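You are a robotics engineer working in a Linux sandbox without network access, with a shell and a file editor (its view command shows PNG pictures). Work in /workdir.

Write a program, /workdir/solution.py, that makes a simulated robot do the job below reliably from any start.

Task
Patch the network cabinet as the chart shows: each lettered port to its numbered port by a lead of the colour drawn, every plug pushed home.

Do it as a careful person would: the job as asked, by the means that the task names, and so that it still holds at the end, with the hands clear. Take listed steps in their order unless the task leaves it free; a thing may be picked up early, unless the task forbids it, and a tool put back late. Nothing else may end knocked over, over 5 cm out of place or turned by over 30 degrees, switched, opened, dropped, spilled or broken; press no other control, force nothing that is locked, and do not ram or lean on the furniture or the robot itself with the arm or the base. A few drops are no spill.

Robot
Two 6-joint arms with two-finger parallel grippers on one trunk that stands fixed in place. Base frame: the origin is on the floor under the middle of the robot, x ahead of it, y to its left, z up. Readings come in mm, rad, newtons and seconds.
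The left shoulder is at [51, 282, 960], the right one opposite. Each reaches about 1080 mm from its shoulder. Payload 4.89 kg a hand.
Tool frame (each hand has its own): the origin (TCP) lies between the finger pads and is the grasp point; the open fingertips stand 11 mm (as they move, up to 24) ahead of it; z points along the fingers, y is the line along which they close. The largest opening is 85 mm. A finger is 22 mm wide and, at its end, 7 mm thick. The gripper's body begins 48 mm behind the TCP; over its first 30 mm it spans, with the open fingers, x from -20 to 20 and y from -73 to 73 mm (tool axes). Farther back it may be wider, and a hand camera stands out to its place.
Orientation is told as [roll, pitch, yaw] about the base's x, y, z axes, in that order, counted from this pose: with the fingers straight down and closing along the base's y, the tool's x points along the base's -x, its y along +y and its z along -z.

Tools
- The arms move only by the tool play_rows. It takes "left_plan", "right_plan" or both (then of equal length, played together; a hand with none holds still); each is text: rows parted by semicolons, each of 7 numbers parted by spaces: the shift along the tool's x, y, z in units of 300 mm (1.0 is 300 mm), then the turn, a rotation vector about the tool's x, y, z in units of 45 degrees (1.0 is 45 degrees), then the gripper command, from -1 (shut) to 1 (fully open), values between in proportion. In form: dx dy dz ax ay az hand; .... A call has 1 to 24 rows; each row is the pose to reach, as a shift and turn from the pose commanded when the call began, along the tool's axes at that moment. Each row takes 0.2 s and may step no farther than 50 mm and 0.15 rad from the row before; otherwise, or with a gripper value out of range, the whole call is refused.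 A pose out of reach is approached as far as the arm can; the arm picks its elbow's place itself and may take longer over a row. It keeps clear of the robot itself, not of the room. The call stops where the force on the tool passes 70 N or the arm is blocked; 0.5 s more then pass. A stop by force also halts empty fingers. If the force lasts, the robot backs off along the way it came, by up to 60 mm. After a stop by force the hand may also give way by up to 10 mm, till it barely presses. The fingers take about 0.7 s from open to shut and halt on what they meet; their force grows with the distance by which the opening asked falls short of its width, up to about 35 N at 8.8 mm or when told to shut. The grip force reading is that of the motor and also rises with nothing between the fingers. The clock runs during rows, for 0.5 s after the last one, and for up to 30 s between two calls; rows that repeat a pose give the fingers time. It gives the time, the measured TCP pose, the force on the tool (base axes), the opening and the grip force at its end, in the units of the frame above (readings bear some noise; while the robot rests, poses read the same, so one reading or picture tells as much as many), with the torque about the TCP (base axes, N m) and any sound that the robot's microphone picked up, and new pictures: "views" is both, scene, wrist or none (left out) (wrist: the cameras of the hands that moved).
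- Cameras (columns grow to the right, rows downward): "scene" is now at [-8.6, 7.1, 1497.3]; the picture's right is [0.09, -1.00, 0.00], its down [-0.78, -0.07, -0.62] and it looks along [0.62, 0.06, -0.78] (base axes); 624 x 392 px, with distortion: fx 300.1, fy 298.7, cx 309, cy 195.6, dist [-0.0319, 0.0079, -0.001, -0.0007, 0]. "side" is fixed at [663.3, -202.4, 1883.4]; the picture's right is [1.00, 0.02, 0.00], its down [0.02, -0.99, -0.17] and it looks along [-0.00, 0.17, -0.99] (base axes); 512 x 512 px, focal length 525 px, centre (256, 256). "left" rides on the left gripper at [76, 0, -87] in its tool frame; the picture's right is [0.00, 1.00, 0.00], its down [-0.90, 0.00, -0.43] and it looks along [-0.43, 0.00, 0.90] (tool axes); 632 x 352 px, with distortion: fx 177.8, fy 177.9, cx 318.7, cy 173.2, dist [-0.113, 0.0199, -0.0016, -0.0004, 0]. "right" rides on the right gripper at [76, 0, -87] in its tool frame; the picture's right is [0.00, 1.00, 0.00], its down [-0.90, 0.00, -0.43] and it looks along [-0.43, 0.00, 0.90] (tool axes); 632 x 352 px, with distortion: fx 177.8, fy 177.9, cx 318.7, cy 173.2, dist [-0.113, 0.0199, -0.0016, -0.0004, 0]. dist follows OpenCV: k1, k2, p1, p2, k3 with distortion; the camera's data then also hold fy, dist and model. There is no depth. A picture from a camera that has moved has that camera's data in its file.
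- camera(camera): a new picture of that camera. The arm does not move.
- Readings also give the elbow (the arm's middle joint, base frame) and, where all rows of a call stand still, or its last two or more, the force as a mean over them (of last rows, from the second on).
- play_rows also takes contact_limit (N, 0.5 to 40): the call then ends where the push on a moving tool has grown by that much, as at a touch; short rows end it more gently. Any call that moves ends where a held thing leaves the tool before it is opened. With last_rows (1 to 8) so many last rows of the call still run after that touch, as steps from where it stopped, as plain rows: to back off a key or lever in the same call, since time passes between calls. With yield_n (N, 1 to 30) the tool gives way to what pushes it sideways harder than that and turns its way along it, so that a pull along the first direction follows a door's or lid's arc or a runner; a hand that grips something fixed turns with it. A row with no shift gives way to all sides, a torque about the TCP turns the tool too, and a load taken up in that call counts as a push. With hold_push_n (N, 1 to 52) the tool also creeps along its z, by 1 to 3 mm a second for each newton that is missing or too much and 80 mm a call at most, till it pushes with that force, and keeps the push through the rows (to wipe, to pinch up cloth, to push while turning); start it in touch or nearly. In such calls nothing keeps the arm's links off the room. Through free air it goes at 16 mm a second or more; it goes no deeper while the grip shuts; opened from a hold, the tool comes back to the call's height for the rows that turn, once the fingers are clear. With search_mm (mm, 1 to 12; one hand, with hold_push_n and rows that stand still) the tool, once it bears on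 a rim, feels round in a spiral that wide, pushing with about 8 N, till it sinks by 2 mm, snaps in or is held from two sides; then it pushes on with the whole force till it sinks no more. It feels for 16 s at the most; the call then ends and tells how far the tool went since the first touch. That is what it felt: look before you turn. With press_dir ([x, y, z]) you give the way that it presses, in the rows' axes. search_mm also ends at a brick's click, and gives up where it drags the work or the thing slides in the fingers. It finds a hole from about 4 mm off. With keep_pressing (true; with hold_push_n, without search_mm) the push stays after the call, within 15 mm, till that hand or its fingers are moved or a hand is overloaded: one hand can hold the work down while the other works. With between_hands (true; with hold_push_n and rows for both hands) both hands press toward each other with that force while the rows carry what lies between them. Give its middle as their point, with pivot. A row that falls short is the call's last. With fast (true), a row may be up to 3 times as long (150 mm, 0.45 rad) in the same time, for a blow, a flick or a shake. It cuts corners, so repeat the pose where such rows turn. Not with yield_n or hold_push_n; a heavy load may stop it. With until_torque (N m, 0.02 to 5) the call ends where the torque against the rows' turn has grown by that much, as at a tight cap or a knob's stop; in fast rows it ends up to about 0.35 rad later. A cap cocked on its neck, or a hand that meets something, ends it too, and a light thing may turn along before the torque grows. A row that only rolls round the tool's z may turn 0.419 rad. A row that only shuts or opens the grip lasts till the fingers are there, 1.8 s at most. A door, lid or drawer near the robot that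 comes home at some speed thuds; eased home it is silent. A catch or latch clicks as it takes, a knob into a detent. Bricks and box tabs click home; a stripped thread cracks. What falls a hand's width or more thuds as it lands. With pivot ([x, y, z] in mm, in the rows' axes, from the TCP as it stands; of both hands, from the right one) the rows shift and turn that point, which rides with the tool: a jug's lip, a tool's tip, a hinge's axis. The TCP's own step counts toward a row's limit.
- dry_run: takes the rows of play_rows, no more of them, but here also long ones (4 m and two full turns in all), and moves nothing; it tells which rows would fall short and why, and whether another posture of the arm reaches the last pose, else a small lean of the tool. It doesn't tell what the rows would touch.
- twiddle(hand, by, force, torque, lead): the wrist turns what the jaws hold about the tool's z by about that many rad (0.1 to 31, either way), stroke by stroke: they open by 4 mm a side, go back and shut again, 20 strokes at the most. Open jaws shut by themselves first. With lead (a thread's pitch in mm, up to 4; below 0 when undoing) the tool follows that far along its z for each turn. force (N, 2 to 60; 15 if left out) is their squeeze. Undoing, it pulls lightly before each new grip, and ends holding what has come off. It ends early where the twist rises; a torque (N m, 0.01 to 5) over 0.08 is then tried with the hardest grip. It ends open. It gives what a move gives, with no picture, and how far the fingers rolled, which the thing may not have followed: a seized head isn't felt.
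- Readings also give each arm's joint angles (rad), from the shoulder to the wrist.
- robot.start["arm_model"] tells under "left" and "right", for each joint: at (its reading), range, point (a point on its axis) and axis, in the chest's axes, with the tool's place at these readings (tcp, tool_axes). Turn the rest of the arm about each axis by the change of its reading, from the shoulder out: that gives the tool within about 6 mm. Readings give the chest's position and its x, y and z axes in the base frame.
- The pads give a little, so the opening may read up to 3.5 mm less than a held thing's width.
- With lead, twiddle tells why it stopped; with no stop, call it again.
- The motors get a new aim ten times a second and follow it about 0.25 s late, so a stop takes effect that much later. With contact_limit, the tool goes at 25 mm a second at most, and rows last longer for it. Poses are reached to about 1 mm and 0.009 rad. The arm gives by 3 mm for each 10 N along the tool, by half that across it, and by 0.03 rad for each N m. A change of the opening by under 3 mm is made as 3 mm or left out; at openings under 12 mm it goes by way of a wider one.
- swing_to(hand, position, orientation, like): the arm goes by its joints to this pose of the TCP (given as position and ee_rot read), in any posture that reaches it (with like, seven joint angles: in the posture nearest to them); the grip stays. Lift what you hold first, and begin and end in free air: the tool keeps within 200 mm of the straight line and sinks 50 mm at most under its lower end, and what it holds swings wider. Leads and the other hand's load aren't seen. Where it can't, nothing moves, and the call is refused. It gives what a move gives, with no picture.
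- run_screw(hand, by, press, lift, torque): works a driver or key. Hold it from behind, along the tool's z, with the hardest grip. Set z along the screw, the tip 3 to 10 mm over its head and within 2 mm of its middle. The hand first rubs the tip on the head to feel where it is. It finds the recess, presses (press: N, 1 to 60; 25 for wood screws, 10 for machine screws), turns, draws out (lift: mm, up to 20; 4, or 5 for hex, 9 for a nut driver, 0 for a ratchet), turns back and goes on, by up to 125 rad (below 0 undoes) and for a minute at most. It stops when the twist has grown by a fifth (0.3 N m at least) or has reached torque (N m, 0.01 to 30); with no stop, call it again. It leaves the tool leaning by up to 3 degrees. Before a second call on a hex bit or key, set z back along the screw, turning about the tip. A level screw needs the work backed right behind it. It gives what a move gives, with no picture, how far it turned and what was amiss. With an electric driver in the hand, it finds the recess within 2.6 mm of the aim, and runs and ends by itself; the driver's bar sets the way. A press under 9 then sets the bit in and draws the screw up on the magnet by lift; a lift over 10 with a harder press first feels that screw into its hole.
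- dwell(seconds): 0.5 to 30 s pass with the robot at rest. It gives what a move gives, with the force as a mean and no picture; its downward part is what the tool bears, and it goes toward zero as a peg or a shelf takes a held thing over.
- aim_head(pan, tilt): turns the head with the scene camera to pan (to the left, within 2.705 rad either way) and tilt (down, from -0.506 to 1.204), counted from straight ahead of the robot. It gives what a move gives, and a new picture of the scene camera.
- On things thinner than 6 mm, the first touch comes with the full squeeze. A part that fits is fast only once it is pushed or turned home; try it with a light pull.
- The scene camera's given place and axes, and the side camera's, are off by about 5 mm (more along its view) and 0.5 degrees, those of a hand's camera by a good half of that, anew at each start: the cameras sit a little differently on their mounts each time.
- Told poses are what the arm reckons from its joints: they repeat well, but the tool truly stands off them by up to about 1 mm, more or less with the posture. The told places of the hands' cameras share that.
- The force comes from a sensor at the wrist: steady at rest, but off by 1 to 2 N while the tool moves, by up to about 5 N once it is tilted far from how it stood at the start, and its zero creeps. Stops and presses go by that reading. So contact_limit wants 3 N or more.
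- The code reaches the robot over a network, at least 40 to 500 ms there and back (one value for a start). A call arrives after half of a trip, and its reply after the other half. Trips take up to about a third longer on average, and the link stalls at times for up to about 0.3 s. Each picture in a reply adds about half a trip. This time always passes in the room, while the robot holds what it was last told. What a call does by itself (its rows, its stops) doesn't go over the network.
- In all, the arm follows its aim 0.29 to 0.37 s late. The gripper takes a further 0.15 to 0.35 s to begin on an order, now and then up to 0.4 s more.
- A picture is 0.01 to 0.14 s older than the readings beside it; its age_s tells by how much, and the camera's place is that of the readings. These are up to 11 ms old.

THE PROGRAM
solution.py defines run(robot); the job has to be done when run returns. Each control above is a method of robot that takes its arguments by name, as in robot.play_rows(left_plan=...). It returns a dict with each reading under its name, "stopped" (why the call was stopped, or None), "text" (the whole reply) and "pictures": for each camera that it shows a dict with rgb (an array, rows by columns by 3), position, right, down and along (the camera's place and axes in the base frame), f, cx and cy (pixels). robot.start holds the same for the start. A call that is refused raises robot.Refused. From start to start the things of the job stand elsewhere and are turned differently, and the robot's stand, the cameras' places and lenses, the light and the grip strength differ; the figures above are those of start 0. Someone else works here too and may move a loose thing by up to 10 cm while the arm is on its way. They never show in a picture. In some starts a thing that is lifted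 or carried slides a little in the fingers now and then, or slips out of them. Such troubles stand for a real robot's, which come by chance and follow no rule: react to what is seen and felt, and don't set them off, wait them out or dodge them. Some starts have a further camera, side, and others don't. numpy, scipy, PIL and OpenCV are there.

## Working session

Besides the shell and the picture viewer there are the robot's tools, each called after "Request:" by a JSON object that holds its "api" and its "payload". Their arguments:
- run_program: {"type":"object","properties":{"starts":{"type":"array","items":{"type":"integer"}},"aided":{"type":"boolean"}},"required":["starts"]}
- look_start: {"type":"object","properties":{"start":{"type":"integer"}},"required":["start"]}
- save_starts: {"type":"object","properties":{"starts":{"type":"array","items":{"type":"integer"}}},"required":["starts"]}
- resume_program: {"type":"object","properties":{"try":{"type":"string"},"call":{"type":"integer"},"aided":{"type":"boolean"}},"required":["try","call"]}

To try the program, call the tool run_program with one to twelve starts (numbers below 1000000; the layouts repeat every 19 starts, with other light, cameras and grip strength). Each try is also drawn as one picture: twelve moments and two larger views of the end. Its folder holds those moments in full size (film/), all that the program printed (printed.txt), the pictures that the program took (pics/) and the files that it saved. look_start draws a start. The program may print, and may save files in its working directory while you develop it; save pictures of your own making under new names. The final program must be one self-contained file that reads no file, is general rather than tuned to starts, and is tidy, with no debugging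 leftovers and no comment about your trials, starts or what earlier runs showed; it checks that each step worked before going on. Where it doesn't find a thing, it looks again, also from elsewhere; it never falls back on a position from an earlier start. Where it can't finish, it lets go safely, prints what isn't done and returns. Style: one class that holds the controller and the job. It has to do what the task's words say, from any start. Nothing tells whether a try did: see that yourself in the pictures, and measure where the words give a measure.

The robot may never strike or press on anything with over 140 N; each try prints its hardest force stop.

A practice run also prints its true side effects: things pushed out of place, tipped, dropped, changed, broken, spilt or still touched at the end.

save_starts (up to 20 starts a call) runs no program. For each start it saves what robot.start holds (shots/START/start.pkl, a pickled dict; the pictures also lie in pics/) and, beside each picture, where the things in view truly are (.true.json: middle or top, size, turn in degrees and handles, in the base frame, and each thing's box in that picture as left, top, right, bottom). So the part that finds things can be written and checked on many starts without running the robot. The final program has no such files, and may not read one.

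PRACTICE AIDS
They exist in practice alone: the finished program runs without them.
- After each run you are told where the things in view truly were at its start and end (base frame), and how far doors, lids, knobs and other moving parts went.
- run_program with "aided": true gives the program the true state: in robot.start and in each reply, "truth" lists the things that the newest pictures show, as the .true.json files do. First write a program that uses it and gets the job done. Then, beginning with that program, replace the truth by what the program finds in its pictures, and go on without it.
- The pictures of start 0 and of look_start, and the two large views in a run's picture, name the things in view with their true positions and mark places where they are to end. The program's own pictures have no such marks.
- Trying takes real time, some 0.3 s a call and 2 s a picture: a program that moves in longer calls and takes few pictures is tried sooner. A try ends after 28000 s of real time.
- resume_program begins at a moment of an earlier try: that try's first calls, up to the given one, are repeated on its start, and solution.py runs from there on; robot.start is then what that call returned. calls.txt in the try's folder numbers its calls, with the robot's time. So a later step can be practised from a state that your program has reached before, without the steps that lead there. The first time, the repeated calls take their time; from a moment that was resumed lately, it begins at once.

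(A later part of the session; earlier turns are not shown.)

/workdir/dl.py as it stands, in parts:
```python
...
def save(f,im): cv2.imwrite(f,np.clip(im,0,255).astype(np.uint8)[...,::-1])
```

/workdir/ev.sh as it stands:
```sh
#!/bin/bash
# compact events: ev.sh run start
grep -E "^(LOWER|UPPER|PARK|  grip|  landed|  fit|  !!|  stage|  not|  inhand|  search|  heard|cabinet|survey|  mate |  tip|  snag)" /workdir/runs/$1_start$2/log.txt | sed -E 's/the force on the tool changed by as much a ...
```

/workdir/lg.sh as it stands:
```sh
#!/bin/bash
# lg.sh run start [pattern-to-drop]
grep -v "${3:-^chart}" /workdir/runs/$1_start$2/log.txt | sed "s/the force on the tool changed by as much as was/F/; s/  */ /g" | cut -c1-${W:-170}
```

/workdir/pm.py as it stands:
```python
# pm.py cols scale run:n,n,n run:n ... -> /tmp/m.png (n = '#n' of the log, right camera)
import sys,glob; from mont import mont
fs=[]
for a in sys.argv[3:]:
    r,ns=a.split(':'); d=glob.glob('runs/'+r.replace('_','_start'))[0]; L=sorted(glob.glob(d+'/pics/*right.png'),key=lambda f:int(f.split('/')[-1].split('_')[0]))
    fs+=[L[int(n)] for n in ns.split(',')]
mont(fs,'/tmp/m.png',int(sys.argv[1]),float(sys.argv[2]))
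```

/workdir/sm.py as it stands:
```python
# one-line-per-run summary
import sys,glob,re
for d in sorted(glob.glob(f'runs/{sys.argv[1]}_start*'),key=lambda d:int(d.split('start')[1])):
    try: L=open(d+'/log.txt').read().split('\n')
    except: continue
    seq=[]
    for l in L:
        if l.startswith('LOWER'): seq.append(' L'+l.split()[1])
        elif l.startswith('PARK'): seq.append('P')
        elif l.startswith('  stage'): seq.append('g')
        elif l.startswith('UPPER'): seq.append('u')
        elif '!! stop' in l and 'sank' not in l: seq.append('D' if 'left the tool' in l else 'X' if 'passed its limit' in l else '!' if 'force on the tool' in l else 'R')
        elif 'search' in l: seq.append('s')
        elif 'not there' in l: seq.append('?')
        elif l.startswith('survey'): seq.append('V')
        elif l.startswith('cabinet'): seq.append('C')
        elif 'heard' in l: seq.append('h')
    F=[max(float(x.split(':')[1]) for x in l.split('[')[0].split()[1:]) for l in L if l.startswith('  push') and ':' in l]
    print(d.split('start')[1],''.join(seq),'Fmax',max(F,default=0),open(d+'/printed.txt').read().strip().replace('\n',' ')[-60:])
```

```bash
cd /workdir; cp -r src src_013; python3 sm.py 013; W=260 ./ev.sh 013 75; echo; W=260 ./ev.sh 013 72
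```

```text
57 CV L1g L1us L2u!u!u!!u!u!!u!u!!u L3g! L3u L4u L5!g! L5u L6u L7u L0u Fmax 31.0 16 1760.1
59 CV L1u L2u L3u L4u L5u L0u L6 L6g! L6u L7u Fmax 18.0 16 1343.8
61 CV L1g L1u L2u L0u L3u L4u L5u L6Pgg! L6u L7u Fmax 27.0 16 1358.1
62 CV L1g! L1u L2u L3! L3! L3g L3g L3g L3sg L3sg L3sg L3sg L3sg L3su L4u L5u L0u L6g! L6g!!! L6!!g L6g L6u L7u Fmax 36.0 16 2435.6
63 CV L1!g L1u L2u L0u L3u L4u L5? L5g L5u L6CPggh L6g L6g L6g L6g L6g L6g L6g L6g L6g L6g L6g Fmax 28.0 Not done: H to 7 (red). Not done: F to 8 (yellow). 12 1973.0
65 CV L3hu L4g! L4su L2Pgu L1!g! L1u L0u L5u L6g! L6u L7u Fmax 31.0 16 1341.3
66 CV L1g L1u L2u L3u L0hu L4g L4g L4uuuuu!uuu! Fmax 28.0  Not done: H to 7 (red). Not done: F to 8 (yellow). 9 1161.6
68 CV L1u L2u L3u L4u L0u L5u L6g L6u L7u Fmax 19.0 16 1308.9
71 CV L1u L2u L0u L3u L4u L5u L6g! L6u L7u Fmax 22.0 16 1213.2
72 CV L4!g!! L4Cg!!h L4 L4 L4 L4 L4 L4g!!! L4? L4? L4 L4 Fmax 0  Not done: C to 2 (blue). Not done: B to 1 (yellow). 0 550.3
73 CV L1u L2u L3u L4u L5g L5u L0su L6g! L6u L7u Fmax 23.0 16 1406.2
75 CV L0hu!!!u!!!u!!!!u!!!u!!!!!u!!!!u!!!!!u!!! Fmax 21.0 . Not done: H to 7 (red). Not done: F to 8 (yellow). 1 384.5
C;V;
LOWER 0 yellow -1 47.7; fit [-117.1 -146.6 6.4] [-0.02 -0.01 1.69] 0.24; grip 13.9 a-4 l0.15 T sh0.7 c0.0; heard thud; inhand [0.29 0.1 ] tilt 0.039 0.31; landed -28 123 -0.1 1 0.0;
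UPPER 9 142.1; fit [-22.1 -19.9 6.2] [-0 0.02 -0.08] 0.27; grip 13.9 a-4 l0.15 T sh0.4 c0.0; !! F at [-29 -19 29.]; !! F at [-29 -19 30.];
UPPER 9 170.5; fit [-22 -19.9 6.4] [0.02 0.02 -0.08] 0.29; grip 13.9 a-4 l0.14 T sh0.7 c0.0; !! F at [-29 -19 29.]; !! F at [-30 -19 30.];
UPPER 9 199.1; fit [-22.2 -19.6 6.4] [-0 0.01 -0.09] 0.23; grip 13.9 a-4 l0.15 T sh0.4 c0.0; !! F at [-29 -19 29.]; !! F at [-29 -19 30.];
UPPER 9 227.9; fit [-22.4 -19.9 6.8] [-0.01 0.02 -0.1 ] 0.26; grip 13.9 a-4 l0.15 T sh0.5 c0.0; !! F at [-30 -19 29.]; !! F at [-30 -19 30.];
UPPER 9 256.1; fit [-22.2 -20.4 7 ] [0.03 0.01 -0.1 ] 0.28; !! F at [-29 -20 27.]; grip 13.9 a-4 l0.15 T sh0.5 c0.0; !! F at [-29 -20 30.]; !! F at [-29 -20 31.];
UPPER 9 285.2; fit [-22.4 -20.7 6.9] [-0 0.02 -0.1 ] 0.25; !! F at [-29 -20 26.]; grip 13.9 a-4 l0.14 T sh0.3 c0.0; !! F at [-30 -20 29.]; !! F at [-30 -20 30.];
UPPER 9 313.1; fit [-22.7 -20.4 7.1] [-0.02 0.01 -0.1 ] 0.31; !! F at [-30 -20 27.]; grip 13.9 a-4 l0.15 T sh0.7 c0.0; !! F at [-30 -19 30.]; !! F at [-30 -19 31.];
UPPER 9 341.6; fit [-22 -20.8 6.1] [0.02 0.01 -0.11] 0.26; grip 13.9 a-4 l0.15 T sh0.6 c0.0; !! F at [-30 -19 30.]; !! F at [-30 -20 31.];


C;V;
LOWER 4 green -1 66.1; fit [-85.6 -121 4.8] [0 -0.02 2.39] 0.31; grip 13.9 a-4 l0.15 T sh-0.1 c0.0; !! F at [-80 -126 252.]; stage -1 [-65 -80.]; !! F at [-79 -126 261.]; !! F at [-80 -126 266.];
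LOWER 4 green -1 128.7;C; fit [-83.1 -81.5 8 ] [0.08 0.06 2.72] 0.59; grip 12.1 a-4 l0.16 T sh0.2 c0.0; stage -1 [-65 -80.]; !! F at [-77 -84 255.]; !! F at [-77 -85 259.]; tip 2 0; heard thud;
LOWER 4 green -1 210.6; fit [-111.9 -9.3 8.7] [0.12 0.18 0.75] 0.66; grip 18.4 a-4 l0.14 T sh-0.3 c0.0;
LOWER 4 green -1 244.6; fit [-111.5 -10.3 9.2] [0.8 0.19 0.73] 0.52; grip 18.4 a6 l0.15 F sh-0.3 c0.0;
LOWER 4 green -1 272.5; fit [-110.3 -10.7 7.5] [-0.05 0.08 0.75] 0.66; grip 18.4 a-4 l0.15 T sh0.5 c0.0;
LOWER 4 green -1 301.2; fit [-109.8 -11.1 8.9] [0.65 0.17 0.73] 0.56; grip 18.4 a19 l0.13 F sh0.7 c0.0;
LOWER 4 green -1 332.3; fit [-109.9 -12 9.9] [0.74 0.25 0.69] 0.52; grip 18.4 a-4 l0.14 T sh0.4 c0.0;
LOWER 4 green -1 362.3; fit [-21.7 -76.2 10 ] [-0.06 -0.17 2.08] 0.54; grip 12.1 a6 skew 0.25 l-0.7 F sh0.4 c0.03; stage 1 [-65 -80.]; !! F at [-35 -62 47.]; !! F at [-36 -61 65.]; tip 2 1; !! F at [-49 -84 49.];
LOWER 4 green -1 419.8; not there;
LOWER 4 green -1 451.2; not there;
LOWER 4 green -1 481.4; fit [-107.6 1.6 5.2] [-0.01 0.23 0.78] 0.64; grip 18 a-4 l0.15 T sh-0.2 c0.0;
LOWER 4 green -1 515.4; fit [-108.5 -1.1 6.7] [-0.11 0.06 0.92] 0.63; grip 18 a6 l0.15 F sh0 c0.0;
```

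```bash
cd /workdir && ./lg.sh 013 75 | head -50 | cut -c1-220; ls runs/013_start75/film runs/013_start72/film
```

```text
 pic #1 [-66. 0. 111.]
 pic #2 [-73. -17. 101.]
 pic #3 [-58. 0. 96.]
 pic #4 [-73. 17. 100.]
cabinet (array([ 0.33, -8.35, -4.04]), 0.002, array([0.24, 0.28, 6.42]))
 pic #5 [-71. 242. 213.]
 pic #6 [119. 237. 213.]
 pic #7 [-66. 0. 213.]
 pic #8 [ -67. -204. 213.]
 pic #9 [ 105. -144. 204.]
 pic #10 [196. -58. 204.]
survey 6 [4 4 4 4] [(0, -58, 201), (0, -16, 208), (0, 179, -200), (0, 222, -191), (1, -134, -230), (1, -88, -229), (1, 47, 223), (1, 85, 244), (2, -186, 114), (2, -151, 2
plan [(0, -1), (1, -1), (2, -1), (3, -1), (4, -1), (5, -1), (6, -1), (7, -1)]
LOWER 0 yellow -1 47.7
 pic #11 [-62. -46. 182.]
 pic #12 [-62. 55. 183.]
 track 13 of 16 plugs 0 [1.02 0.29]
 zone []
 pic #13 [ -46. -185. 213.]
 cand [ -37. -222.] 0.98 side -1.0 (True, 0.03, 0.08) False
 cand [ 7. -225.] 0.99 side 1.0 (True, 0.11, 0.02) False
 cand [-117. -148.] 0.97 side -1.0 (True, 0.0, 0.01) True
 cand [ -73. -144.] 0.95 side 1.0 (True, 0.0, 0.02) True
 pic #14 [-196. -155. 112.]
 pic #15 [-116. -157. 86.]
 fit [-117.1 -146.6 6.4] [-0.02 -0.01 1.69] 0.24
 grip 13.9 along -4 skew 0.0 [-4.2 0. 21.8] 0.15 True short 0.7 crowd 0.0
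 heard thud
 pic #16 [-54. 105. 56.]
 inhand [0.29 0.1 ] tilt 0.039 0.31
 landed -28 123 -0.1 1.0 0.0
 push -2:0 1:0 3:4 5:9 7:6 7:13 8:15 8:18 8:21 12:15 [12.4 -0.2 -1. ] [-15. -2. 0.] True
UPPER 9 142.1
 pic #17 [-62. 35. 183.]
 track 13 of 15 plugs 1 [1.04 0.4 ]
 mates [([-25.0, -20.0], -0.1, 0.72, -2.2, 8)]
 pic #18 [-41. -99. 111.]
 pic #19 [-34. -19. 86.]
 fit [-22.1 -19.9 6.2] [-0. 0.02 -0.08] 0.27
 grip 13.9 along -4 skew 0.0 [-4. 0. 21.6] 0.15 True short 0.4 crowd 0.0
 !! stop F at [-29. -19. 29.] off [ -0. -0. -121.] 163.3
 !! stop F at [-29. -19. 30.] off [ 0. 0. -130.] 164.8
 !! stop F at [-30. -19. 31.] off [ 7. 47. -20.] 166.2
UPPER 9 170.5
 pic #20 [-62. 35. 183.]
 track 13 of 15 plugs 1 [1.18 0.25]
 mates [([-24.0, -20.0], -0.1, 0.73, -1.9, 12)]
 pic #21 [-41. -99. 111.]
 pic #22 [-33. -19. 86.]
 fit [-22. -19.9 6.4] [ 0.02 0.02 -0.08] 0.29
runs/013_start72/film:
00_0s.png
01_16s.png
02_22s.png
03_37s.png
04_59s.png
05_111s.png
06_156s.png
07_230s.png
08_291s.png
09_403s.png
10_477s.png
11_550s.png

runs/013_start75/film:
00_0s.png
01_13s.png
02_36s.png
03_61s.png
04_78s.png
05_131s.png
06_158s.png
07_199s.png
08_235s.png
09_278s.png
10_344s.png
11_385s.png
```

View /workdir/runs/013_start75/film.png

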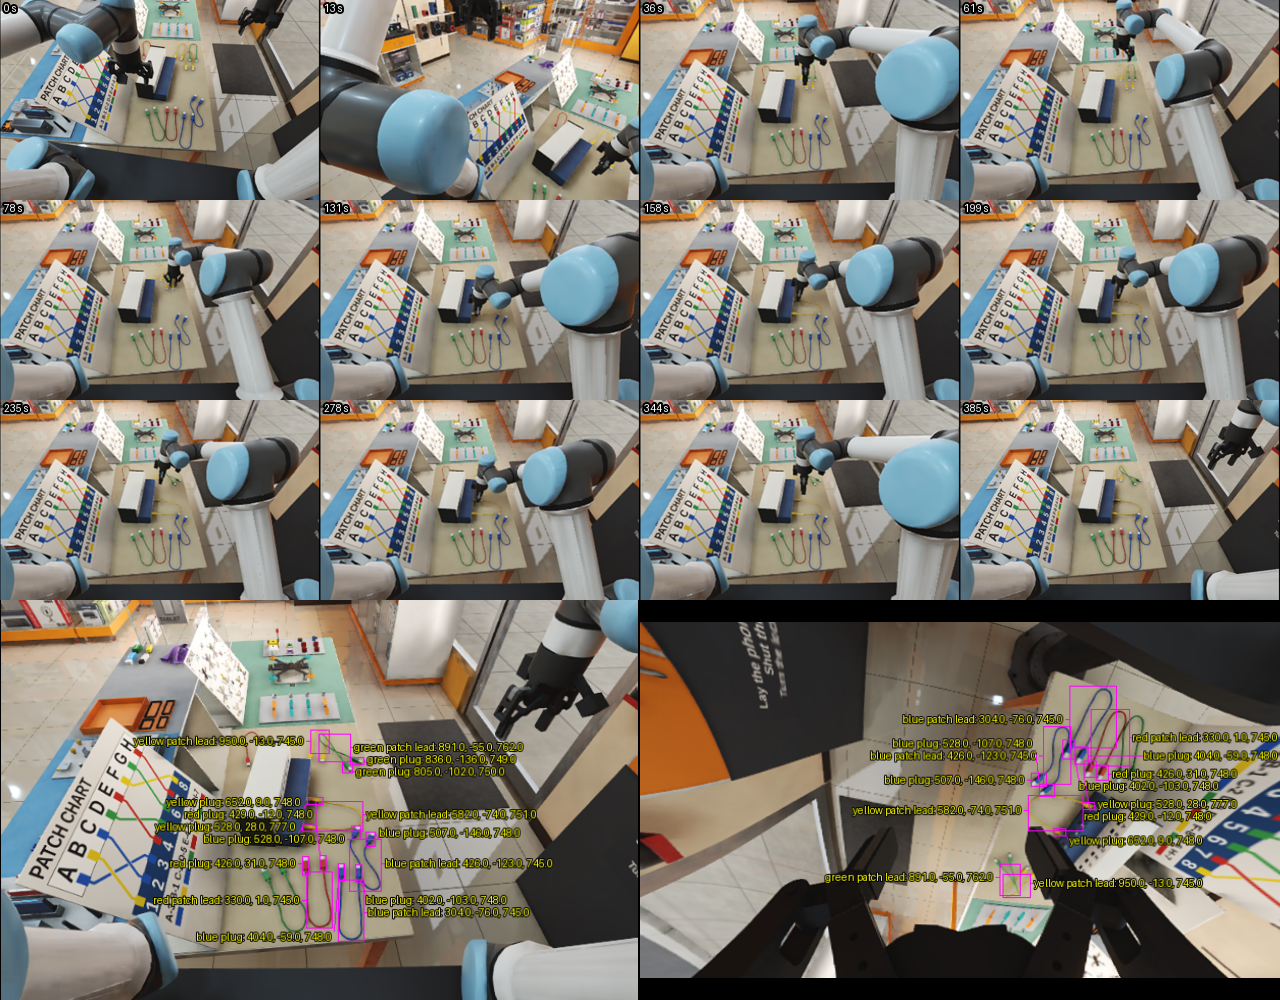

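```bash
cd /workdir && ./lg.sh 013 72 | sed -n '12,70p' | cut -c1-200; python3 pm.py 2 1.2 013_75:18,19 013_72:7,14,15,16
```

```text
plan [(4, -1), (5, -1), (6, -1), (7, -1), (3, 1), (2, 1), (1, 1), (0, 1)]
LOWER 4 green -1 66.1
 pic #10 [ -62. -165. 183.]
 pic #11 [-62. -65. 183.]
 track 13 of 16 plugs 0 [1.02 0.53]
 zone []
 pic #12 [ -14. -145. 214.]
 cand [ -86. -123.] 0.99 side -1.0 (True, 0.0, 0.01) True
 cand [-55. -91.] 0.99 side 1.0 (True, 0.11, 0.03) True
 pic #13 [-135. -186. 111.]
 pic #14 [ -79. -129. 86.]
 fit [ -85.6 -121. 4.8] [ 0. -0.02 2.39] 0.31
 grip 13.9 along -4 skew 0.0 [-3.4 0. 20.9] 0.15 True short -0.1 crowd 0.0
 !! stop F at [ -80. -126. 252.] off [ 0. 1. -168.] 111.4
 stage -1.0 [-65. -80.]
 !! stop F at [ -79. -126. 261.] off [ 0. 0. -159.] 113.7
 !! stop F at [ -80. -126. 266.] off [ -0. -0. -154.] 115.5
LOWER 4 green -1 128.7
 pic #15 [ -62. -165. 184.]
 pic #16 [-62. -65. 183.]
 track 13 of 16 plugs 0 [3.62 1.22]
 pic #17 [-66. 0. 111.]
 pic #18 [-73. -17. 101.]
 pic #19 [-58. 0. 96.]
 pic #20 [-73. 17. 101.]
cabinet (array([-1.77, 1.76, -0.12]), -0.011, array([-1.17, -0.31, -0.63]))
 zone []
 pic #21 [ 7. -87. 213.]
 cand [-83. -82.] 0.99 side -1.0 (True, 0.0, 0.01) True
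 cand [-23. -76.] 0.8 side 1.0 (False, 1.56, 0.01) True
 pic #22 [-107. -159. 110.]
 pic #23 [-75. -85. 86.]
 fit [-83.1 -81.5 8. ] [0.08 0.06 2.72] 0.59
 grip 12.1 along -4 skew 0.0 [-3.4 0. 21.1] 0.16 True short 0.2 crowd 0.0
 stage -1.0 [-65. -80.]
 !! stop F at [-77. -84. 255.] off [ -0. 0. -165.] 189.7
 !! stop F at [-77. -85. 259.] off [ 1. -0. -161.] 191.5
 tip 2 0
 heard thud
LOWER 4 green -1 210.6
 pic #24 [ -62. -165. 184.]
 pic #25 [-62. -65. 183.]
 track 13 of 16 plugs 0 [2.17 0.83]
 zone []
 pic #26 [-134. -45. 213.]
 cand [-19. -79.] 0.94 side 1.0 (False, 2.01, 0.2) True
 cand [-111. -11.] 0.67 side -1.0 (True, 0.0, 0.02) True
 pic #27 [-175. 37. 111.]
 pic #28 [-118. -17. 86.]
 fit [-111.9 -9.3 8.7] [0.12 0.18 0.75] 0.66
 grip 18.4 along -4 skew 0.0 [-3.6 0. 19.5] 0.14 True short -0.3 crowd 0.0
LOWER 4 green -1 244.6
 pic #29 [ -62. -166. 183.]
 pic #30 [-62. -65. 183.]
 track 13 of 16 plugs 0 [2.07 0.9 ]
 zone []
 pic #31 [-135. -47. 213.]
 cand [-18. -79.] 0.88 side 1.0 (False, 2.08, 0.19) True
 cand [-110. -11.] 0.66 side -1.0 (True, 0.0, 0.05) True
```

View /tmp/m.png

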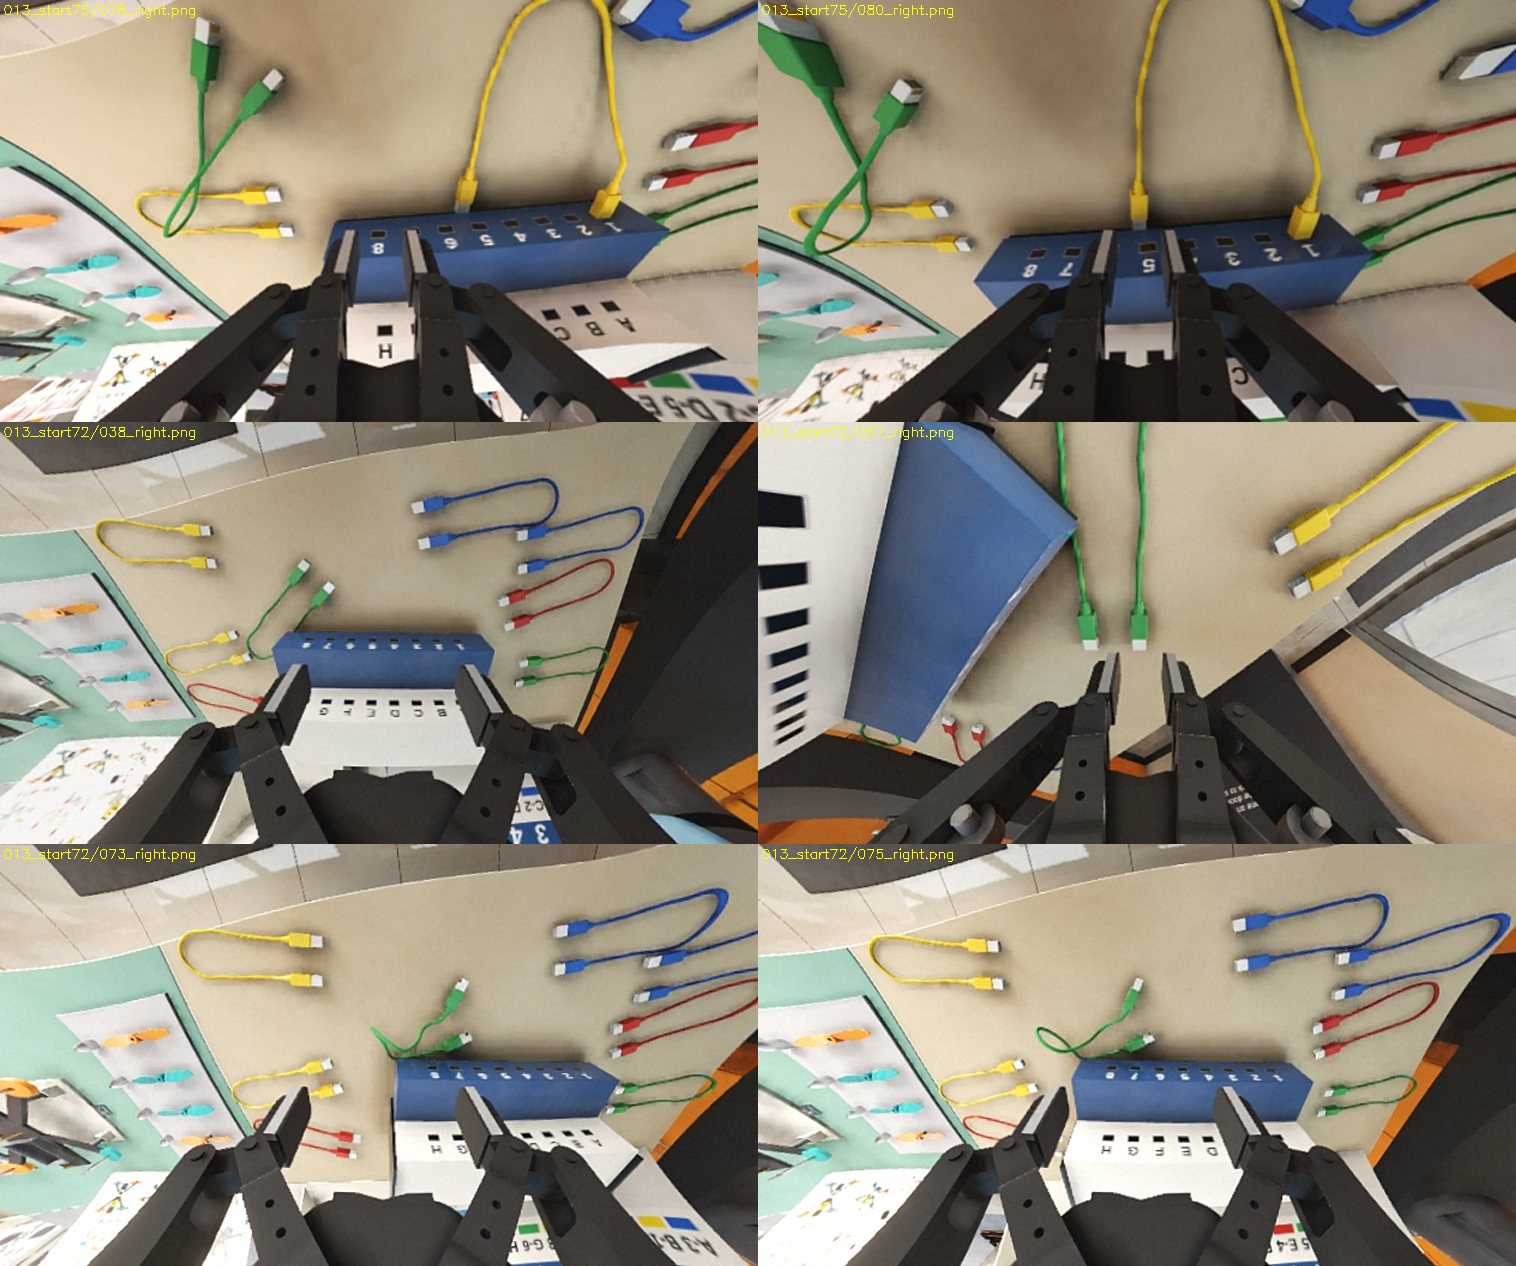

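```bash
cd /workdir && W=330 ./ev.sh 013 63 | sed -n '/LOWER 5/,$p'; echo; W=330 ./ev.sh 013 66 | sed -n '/LOWER 0/,$p'
```

```text
LOWER 5 green -1 800.2; not there;
LOWER 5 green -1 820.7; fit [224 212.3 6.6] [-0.06 0 -1.97] 0.2; grip 14.1 a-4 l0.15 T sh0.3 c0.0; stage 1 [100 208.]; mate 1 39;
LOWER 5 green -1 891.8; fit [138 204.4 6.9] [-0 0 -1.59] 0.21; grip 14.1 a-4 l0.15 T sh0.1 c0.0; inhand [0.82 0.25] tilt 0.032 0.35; landed -50 104 -0.23 0.86 0.0;
UPPER 14 977.7; fit [-44.1 -149.9 7.3] [0 0.08 -0.47] 0.26; grip 14.1 a-4 l0.15 T sh-0.1 c0.0; inhand [0.96 -1.47] tilt -0.02 0.7;
LOWER 6 red -1 1029.3;C;
PARK yellow [29 246 0.] 1048.8; fit [-11.2 -200.8 6.6] [0 0 1.3] 0.25; grip 14.1 a-4 l0.15 T sh0.5 c0.0; stage -1 [29 246.]; mate 10 -39; fit [168.6 -243.7 6.6] [-0 0.01 1.7 ] 0.19; grip 14.1 a-4 l-0.26 F sh0.3 c0.0; stage -1 [223 212.]; heard thud;
LOWER 6 red -1 1186.1; fit [193.9 207 7.2] [-0.07 0.01 -1.98] 0.21; grip 14.1 a-4 l0.15 T sh0.2 c0.0; stage 1 [223 212.]; mate -4 35;
LOWER 6 red -1 1255.6; fit [199.9 222.1 7.3] [0.01 0.08 -1.94] 0.21; grip 14.1 a-4 l0.15 T sh0.5 c0.0; stage 1 [223 212.]; mate -2 37;
LOWER 6 red -1 1326.0; fit [200.6 222.6 8.6] [-0.01 0.13 -1.94] 0.22; grip 14.1 a-4 l0.17 T sh-0.1 c0.0; stage 1 [223 212.]; mate 0 31;
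LOWER 6 red -1 1396.1; fit [200.4 222.1 8.5] [-0.01 0.15 -1.93] 0.24; grip 14.1 a-4 l0.15 T sh0.1 c0.0; stage 1 [223 212.]; mate 3 30;
LOWER 6 red -1 1466.1; fit [199.8 222.6 8.6] [-0.02 0.16 -1.92] 0.24; grip 14.1 a-4 l0.16 T sh-0.2 c0.0; stage 1 [223 212.]; mate 3 32;
LOWER 6 red -1 1536.1; fit [200.2 222.4 8.1] [-0 0.16 -1.92] 0.24; grip 14.1 a-4 l0.16 T sh-0.4 c0.0; stage 1 [223 212.]; mate 4 30;
LOWER 6 red -1 1606.0; fit [200.1 222.5 9.1] [-0.01 0.17 -1.93] 0.24; grip 14.1 a-4 l0.13 T sh0.2 c0.0; stage 1 [223 212.]; mate 2 30;
LOWER 6 red -1 1676.5; fit [199.5 223.5 9.4] [0 0.17 -1.93] 0.26; grip 14.1 a-4 l0.17 T sh-0.3 c0.0; stage 1 [223 212.]; mate 3 30;
LOWER 6 red -1 1746.5; fit [199.2 222.4 8.3] [0.03 0.16 -1.92] 0.24; grip 14.1 a-4 l0.16 T sh0.2 c0.0; stage 1 [223 212.]; mate 1 31;
LOWER 6 red -1 1817.3; fit [199.7 223.3 9.4] [-0.01 0.16 -1.91] 0.22; grip 14.1 a-4 l0.16 T sh-0.2 c0.0; stage 1 [223 212.]; mate 3 31;
LOWER 6 red -1 1887.8; fit [200 222.3 8.3] [0 0.16 -1.92] 0.24; grip 14.1 a-4 l0.16 T sh-0.3 c0.0; stage 1 [223 212.]; mate 2 30;


LOWER 0 yellow 1 520.0; fit [-117.8 -175.3 6 ] [0.09 -0.01 1.83] 0.23; grip 14 a-4 l0.04 T sh-0 c0.0; heard thud; inhand [0.58 0.73] tilt 0.019 0.31; landed -25 108 0.11 0.93 0.0;
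UPPER 9 617.1; fit [-22.5 212.3 5.1] [-0.06 -0.01 0.3 ] 0.22; grip 14 a-4 l0.15 T sh-0.5 c0.0; inhand [-0.24 0.88] tilt -0.025 0.37;
LOWER 4 green -1 663.2; fit [-63.9 -204.2 7.1] [-0.03 -0.12 -0.91] 0.44; grip 14 a6 l0.15 F sh0.4 c0.02; stage -1 [31 258.]; mate 18 100; mate -25 58;
LOWER 4 green -1 734.2; fit [7.6 254.7 5.3] [0.02 0.09 -1.47] 0.34; grip 14 a-4 l0.15 T sh0.1 c0.0; inhand [-0.29 0.69] tilt -0.001 0.38; stage -1 [31 258.]; mate 20 99;
LOWER 4 green -1 848.6; fit [53.6 292.2 6 ] [0.03 0.09 -1.27] 0.32; grip 14 a-4 l0.15 T sh0.4 c0.0; inhand [0.21 0.8 ] tilt -0.026 0.34; landed -40 152 -0.24 0.78 0.0;
UPPER 11 936.3; fit [-41.2 -166.2 8.8] [0.45 0.1 -0.46] 0.33; grip 18.4 a-4 l0.13 T sh-0.1 c0.0;
UPPER 11 957.4; fit [-41 -165.8 9.9] [0.42 0.12 -0.49] 0.3; grip 14.8 a6 l0.19 F sh0.1 c0.0;
UPPER 11 993.4; fit [-66.7 -162.7 7.5] [0 0.04 -0.49] 0.62; grip 18.4 a-4 l0.15 T sh0 c0.0;
UPPER 11 1014.0; fit [-67.2 -162.4 7.6] [-0.05 -0.15 -0.44] 0.66; grip 18.4 a6 l0.15 F sh-0.4 c0.0;
UPPER 11 1034.9; fit [-66.6 -162.3 8.7] [-0.02 0.05 -0.45] 0.6; grip 14.4 a-14 l0.16 F sh-0.1 c0.0; !! F at [-87 -135 30.];
UPPER 11 1070.7; fit [-65 -140.6 6.6] [0.07 -0 -0.44] 0.61; grip 18.4 a-4 l0.15 T sh-0.1 c0.0;
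UPPER 11 1091.3; fit [-62.6 -140.8 7.5] [-0.04 0.03 -0.42] 0.58; grip 18.4 a6 l0.15 F sh-0.1 c0.0;
UPPER 11 1112.2; fit [-63.1 -139.6 8.6] [-0.05 0.03 -0.38] 0.62; grip 13.3 a-14 l0.14 F sh0.4 c0.0; !! F at [-86 -160 31.];
```

```bash
cd /workdir && ./lg.sh 013 63 | sed -n '/LOWER 5 green -1 800/,/LOWER 5 green -1 820/p;/LOWER 6 red -1 1186/,/LOWER 6 red -1 1326/p' | cut -c1-150; echo; ./lg.sh 013 66 | sed -n '/LOWER 0/,/UPPER 11 957/p' | grep -v 'track\|push\|zone' | cut -c1-110 | tr '\n' '|'
```

```text
LOWER 5 green -1 800.2
 pic #68 [ -62. -195. 182.]
 pic #69 [-62. -95. 183.]
 track 6 of 6 plugs 7 [0.56 0.06]
 zone []
 pic #70 [235. 247. 212.]
 cand [223. 212.] 0.91 side 1.0 (True, 0.0, 0.0) True
 cand [264. 198.] 0.67 side -1.0 (True, 0.0, 0.01) True
 pic #71 [194. 238. 111.]
 pic #72 [267. 206. 85.]
 not there
LOWER 5 green -1 820.7
LOWER 6 red -1 1186.1
 pic #105 [ -62. -226. 183.]
 pic #106 [ -61. -125. 184.]
 track 4 of 4 plugs 10 [0.21 0.66]
 zone []
 pic #107 [209. 259. 213.]
 cand [193. 205.] 1.0 side 1.0 (True, 0.0, 0.0) True
 cand [247. 201.] 0.99 side -1.0 (True, 0.0, 0.0) True
 pic #108 [124. 245. 111.]
 pic #109 [197. 213. 86.]
 fit [193.9 207. 7.2] [-0.07 0.01 -1.98] 0.21
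 grip 14.1 along -4 skew 0.0 [-4.1 0. 21.4] 0.15 True short 0.2 crowd 0.0
 stage 1.0 [223. 212.]
 pic #110 [226. 219. 81.]
 mate -4 35
LOWER 6 red -1 1255.6
 pic #111 [ -63. -224. 183.]
 pic #112 [ -62. -124. 183.]
 track 4 of 4 plugs 10 [0.27 0.48]
 zone []
 pic #113 [215. 255. 212.]
 cand [198. 221.] 1.0 side 1.0 (True, 0.0, 0.0) True
 cand [250. 207.] 1.0 side -1.0 (True, 0.0, 0.01) True
 pic #114 [129. 262. 110.]
 pic #115 [202. 229. 86.]
 fit [199.9 222.1 7.3] [ 0.01 0.08 -1.94] 0.21
 grip 14.1 along -4 skew 0.0 [-3.9 0. 21.6] 0.15 True short 0.5 crowd 0.0
 stage 1.0 [223. 212.]
 pic #116 [227. 218. 81.]
 mate -2 37
LOWER 6 red -1 1326.0

LOWER 0 yellow 1 520.0| pic #47 [-63. 255. 183.]| pic #48 [-62. 155. 183.]| pic #49 [ -83. -176. 205.]| cand [-116. -174.] 0.83 side 1.0 (True, 0.08, 0.02) True| cand [-165. -168.] 0.77 side -1.0 (True, 0.05, 0.01) True| cand [ -12. -211.] 0.75 side -1.0 (False, 0.86, 0.01) False| pic #50 [ -43. -141. 111.]| pic #51 [-115. -175. 86.]| fit [-117.8 -175.3 6. ] [ 0.09 -0.01 1.83] 0.23| grip 14.0 along -4 skew 0.0 [-3.9 0. 19.4] 0.04 True short -0.0 crowd 0.0| heard thud| pic #52 [-51. 105. 54.]| inhand [0.58 0.73] tilt 0.019 0.31| landed -25 108 0.11 0.93 0.0|UPPER 9 617.1| pic #53 [-62. 175. 183.]| mates [([-24.0, 211.0], 0.29, 0.54, -8.3, 18)]| pic #54 [-55. 286. 111.]| pic #55 [-33. 208. 86.]| fit [-22.5 212.3 5.1] [-0.06 -0.01 0.3 ] 0.22| grip 14.0 along -4 skew 0.0 [-4.7 0. 20.4] 0.15 True short -0.5 crowd 0.0| pic #56 [ 11. 74. 109.]| inhand [-0.24 0.88] tilt -0.025 0.37|LOWER 4 green -1 663.2| pic #57 [ -67. -147. 182.]| pic #58 [-62. -64. 183.]| pic #59 [-107. -133. 212.]| cand [ -64. -203.] 0.95 side -1.0 (True, 0.0, 0.16) True| cand [ -68. -178.] 0.72 side 1.0 (True, 0.0, 0.33) True| pic #60 [ -5. -149. 111.]| pic #61 [ -70.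 -196. 86.]| fit [ -63.9 -204.2 7.1] [-0.03 -0.12 -0.91] 0.44| grip 14.0 along 6 skew 0.0 [ 6. -0. 20.6] 0.15 False short 0.4 crowd 0.02| stage -1.0 [ 31. 258.]| pic #62 [ 32. 254. 81.]| mate 18 100| mate -25 58|LOWER 4 green -1 734.2| pic #63 [ -65. -148. 183.]| pic #64 [-61. -65. 182.]| pic #65 [ 11. 292. 213.]| cand [ 74. 300.] 0.9 side 1.0 (True, 0.0, 0.01) True| cand [ 7. 254.] 0.81 side -1.0 (True, 0.0, 0.0) True| cand [129. 249.] 0.86 side 1.0 (True, 0.0, 0.03) False| pic #66 [-74. 254. 112.]| pic #67 [ 7. 263. 86.]| fit [ 7.6 254.7 5.3] [ 0.02 0.09 -1.47] 0.34| grip 14.0 along -4 skew 0.0 [-4.4 0. 20.9] 0.15 True short 0.1 crowd 0.0| pic #68 [-55. -15. 55.]| inhand [-0.29 0.69] tilt -0.001 0.38| stage -1.0 [ 31. 258.]| pic #69 [ 30. 264. 80.]| mate 20 99|LOWER 4 green -1 848.6| pic #70 [ -65. -148. 183.]| pic #71 [-61. -65. 183.]| pic #72 [ 10. 291. 212.]| cand [ 53. 294.] 0.78 side -1.0 (True, 0.0, 0.0) True| cand [ 3. 258.] 0.75 side -1.0 (True, 0.0, 0.0) True| cand [131. 250.] 0.86 side 1.0 (True, 0.0, 0.02) False| pic #73 [-27. 280. 111.]| pic #74 [ 50. 303. 86.]| fit [ 53.6 292.2 6. ] [ 0.03 0.09 -1.27] 0.32| grip 14.0 along -4 skew 0.0 [-4.1 0. 21.5] 0.15 True short 0.4 crowd 0.0| pic #75 [-54. -15. 56.]| inhand [0.21 0.8 ] tilt -0.026 0.34| landed -40 152 -0.24 0.78 0.0|UPPER 11 936.3| pic #76 [-62. -85. 183.]| mates [([-39.0, -167.0], -0.41, 0.93, -7.2, 9)]| pic #77 [-15. -89. 110.]| pic #78 [ -47. -163. 87.]| fit [ -41.2 -166.2 8.8] [ 0.45 0.1 -0.46] 0.33| grip 18.4 along -4 skew 0.0 [-3.9 0. 19.4] 0.13 True short -0.1 crowd 0.0|UPPER 11 957.4|
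```

```bash
cd /workdir && python3 pm.py 3 0.9 013_66:8,49,59,65,72,76,78 013_63:70,72
```

```text
(no output)
```

View /tmp/m.png

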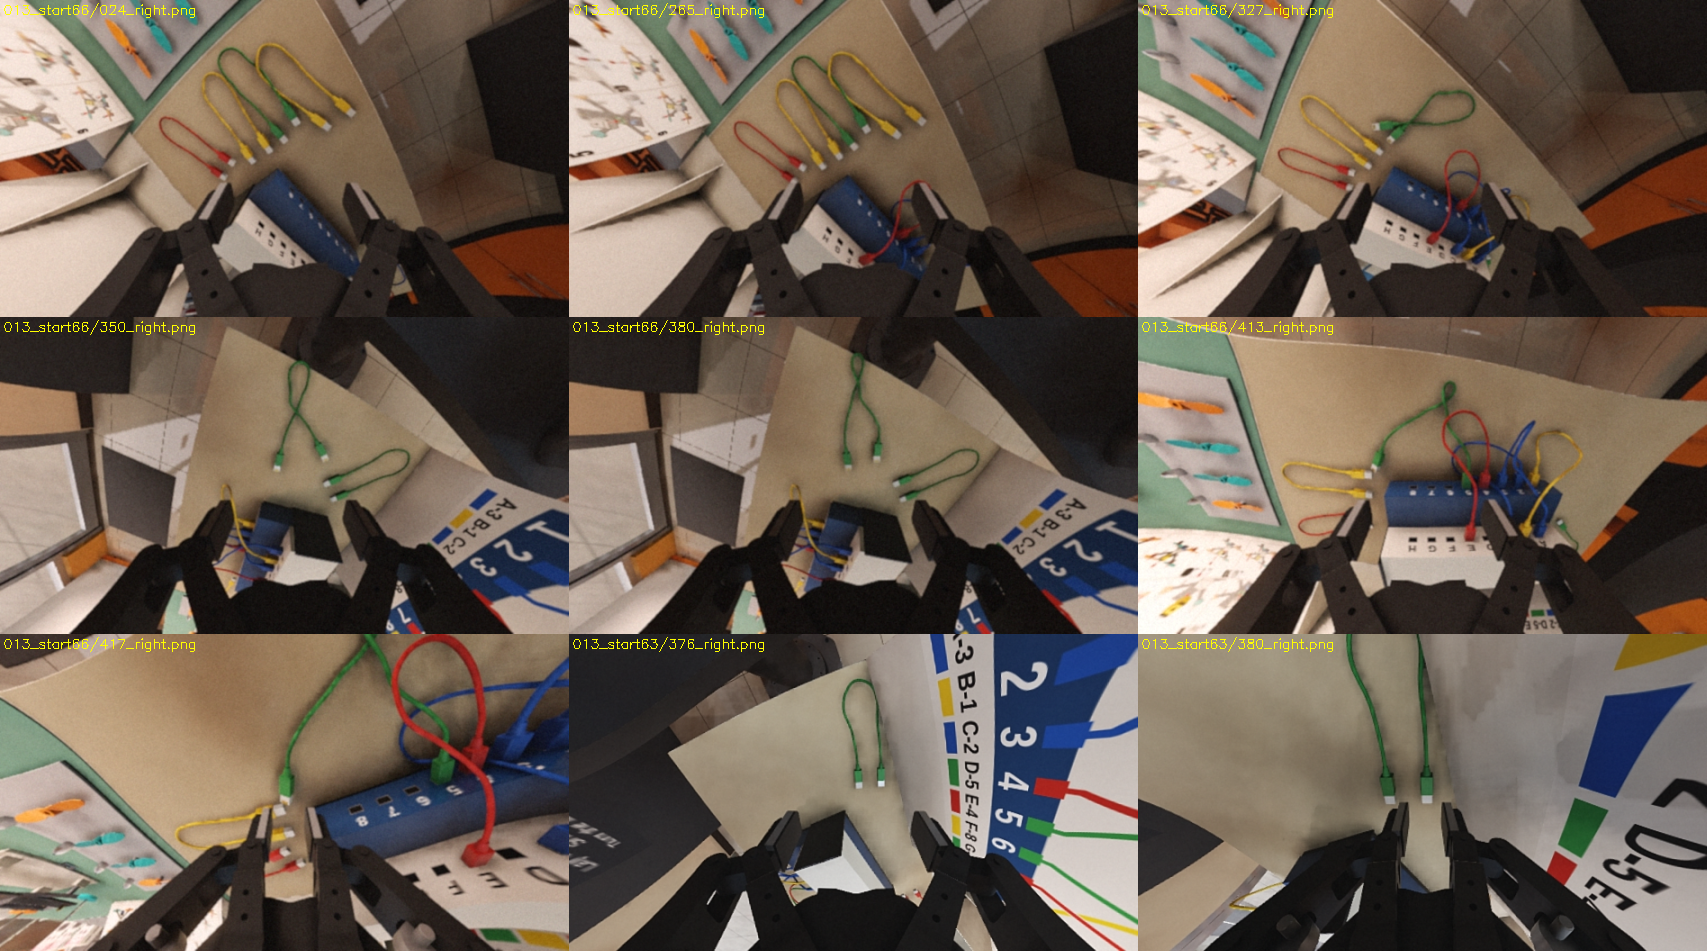

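```bash
cd /workdir && cat pm.py | head -20; python3 - <<'E'
from PIL import Image
import glob
def pic(r,n): return Image.open(sorted(glob.glob(f'runs/013_start{r}/pics/*_right.png'),key=lambda f:int(f.split('/')[-1].split('_')[0]))[n])
import os
fs=sorted(glob.glob('runs/013_start66/pics/*_right.png')); print(fs[:3])
def P(r,name): return Image.open(f'runs/013_start{r}/pics/{name}_right.png')
T=[(P(66,'265'),(190,30,410,195)),(P(66,'327'),(220,50,400,185)),(P(66,'350'),(240,40,420,175)),(P(66,'380'),(230,30,410,165)),(P(66,'413'),(230,55,410,190)),(P(75,'078'),(60,0,340,210))]
W=Image.new('RGB',(1560,780))
for i,(im,b) in enumerate(T): W.paste(im.crop(b).resize((520,390),Image.BICUBIC),(i%3*520,i//3*390))
W.save('/tmp/m.png')
E
```

```text
# pm.py cols scale run:n,n,n run:n ... -> /tmp/m.png (n = '#n' of the log, right camera)
import sys,glob; from mont import mont
fs=[]
for a in sys.argv[3:]:
    r,ns=a.split(':'); d=glob.glob('runs/'+r.replace('_','_start'))[0]; L=sorted(glob.glob(d+'/pics/*right.png'),key=lambda f:int(f.split('/')[-1].split('_')[0]))
    fs+=[L[int(n)] for n in ns.split(',')]
mont(fs,'/tmp/m.png',int(sys.argv[1]),float(sys.argv[2]))
['runs/013_start66/pics/000_right.png', 'runs/013_start66/pics/006_right.png', 'runs/013_start66/pics/008_right.png']
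```

View /tmp/m.png

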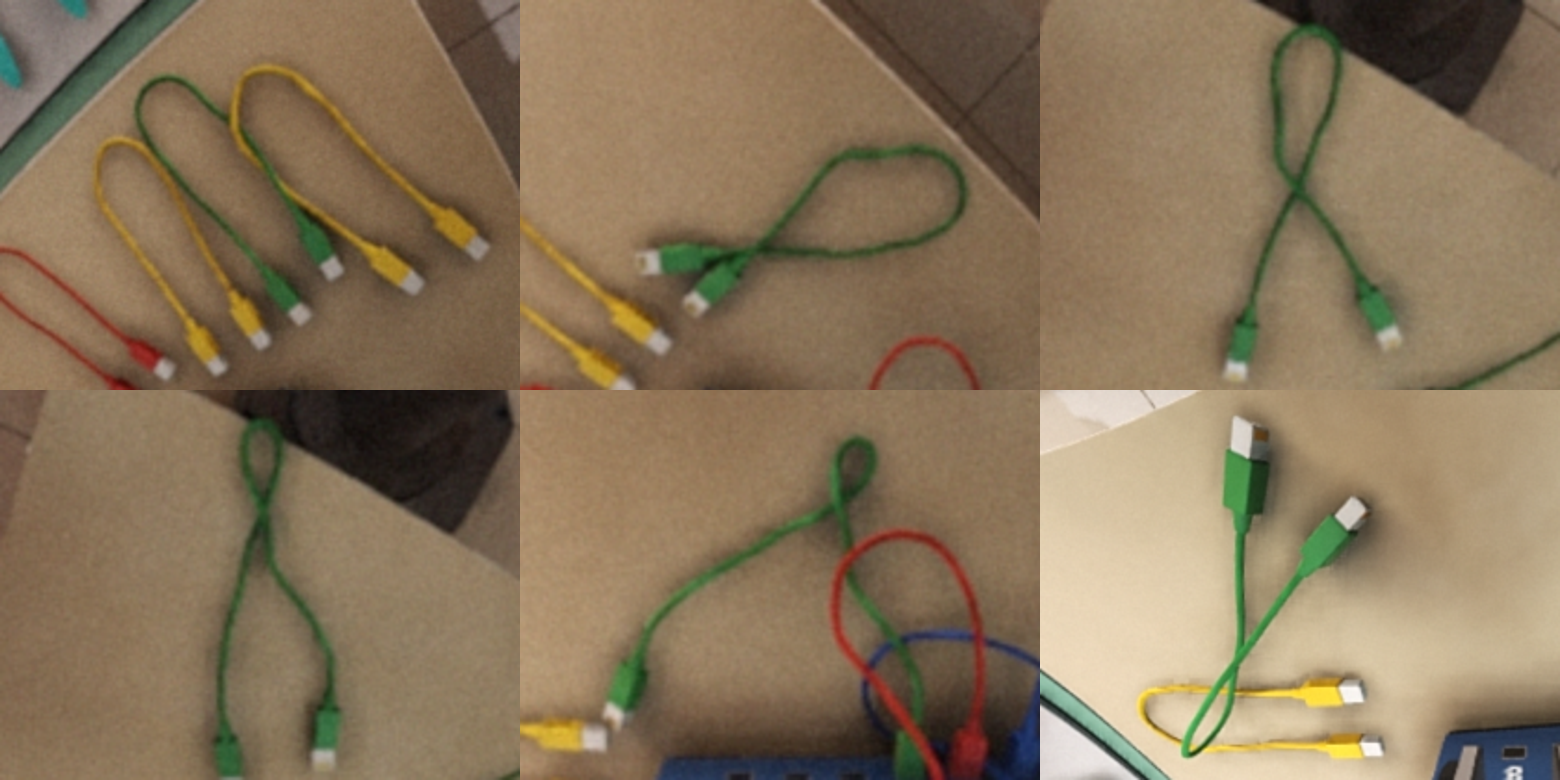

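```bash
cd /workdir && cat dl.py; ls runs/013_start66/pics | head -8; cat runs/013_start66/pics/024_right.json | head -c 600; for s in 65 63; do ./lg.sh 013 $s | grep -B9 -A3 thud | cut -c1-100 | tr '\n' '|'; echo; done
```

```text
import json,glob,pickle,cv2,numpy as np
def pic(f):
    p=json.load(open(f.replace('.png','.json'))); p['rgb']=cv2.imread(f)[...,::-1].copy(); return p
def survey(s):
    d=f'runs/006_start{s}'; fs=sorted(glob.glob(d+'/pics/*right.png'))[1:]
    return [pic(f) for f in fs], pickle.load(open(d+'/log.pkl','rb'))['cab']
S=[20,21,22,24,26,28,29,30,31,32,33,34]
def tile(ims,cols):
    h=max(i.shape[0] for i in ims);w=max(i.shape[1] for i in ims); rows=(len(ims)+cols-1)//cols
    M=np.zeros((rows*h,cols*w,3),np.uint8)
    for k,i in enumerate(ims):
        r,c=divmod(k,cols);M[r*h:r*h+i.shape[0],c*w:c*w+i.shape[1]]=i
    return M
def save(f,im): cv2.imwrite(f,np.clip(im,0,255).astype(np.uint8)[...,::-1])
000_left.json
000_left.png
000_right.json
000_right.png
000_scene.json
000_scene.png
000_side.json
000_side.png
{"position": [905.5, -13.3, 1042.0], "right": [-0.4518, -0.8836, -0.123], "down": [-0.854, 0.3884, 0.3462], "along": [-0.2581, 0.2615, -0.9301], "f": 177.8, "cx": 318.7, "cy": 173.2, "fy": 177.9, "dist": [-0.113, 0.0199, -0.0016, -0.0004, 0], "model": "radial", "age_s": 0.057} track 14 of 16 plugs 0 [0.49 0.25]| zone []| pic #12 [-78. 145. 213.]| cand [-85. 98.] 0.98 side 1.0 (True, 0.0, 0.03) True| cand [-42. 113.] 1.0 side -1.0 (True, 0.13, 0.02) True| pic #13 [-118. 86. 111.]| pic #14 [-46. 121. 86.]| fit [-43.1 112.9 7.1] [ 0.01 0. -1.22] 0.21| grip 13.9 along -4 skew 0.0 [-4.2 0. 23.3] 0.26 True short -0.0 crowd 0.0| heard thud| pic #15 [-57. 15. 57.]| inhand [ 0.72 -0.4 ] tilt 0.006 0.37| landed -52 118 -0.07 1.0 0.0|
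 zone []| pic #101 [ 153. -225. 197.]| cand [ 169. -246.] 1.0 side -1.0 (False, 0.92, 0.0) True| cand [ 213. -239.] 1.0 side 1.0 (False, 0.97, 0.05) True| pic #102 [ 76. -233. 97.]| pic #103 [ 156. -230. 83.]| fit [ 168.6 -243.7 6.6] [-0. 0.01 1.7 ] 0.19| grip 14.1 along -4 skew 0.0 [-4. -0. 21.6] -0.26 False short 0.3 crowd 0.0| stage -1.0 [223. 212.]| heard thud| pic #104 [223. 214. 81.]|LOWER 6 red -1 1186.1| pic #105 [ -62. -226. 183.]|
```

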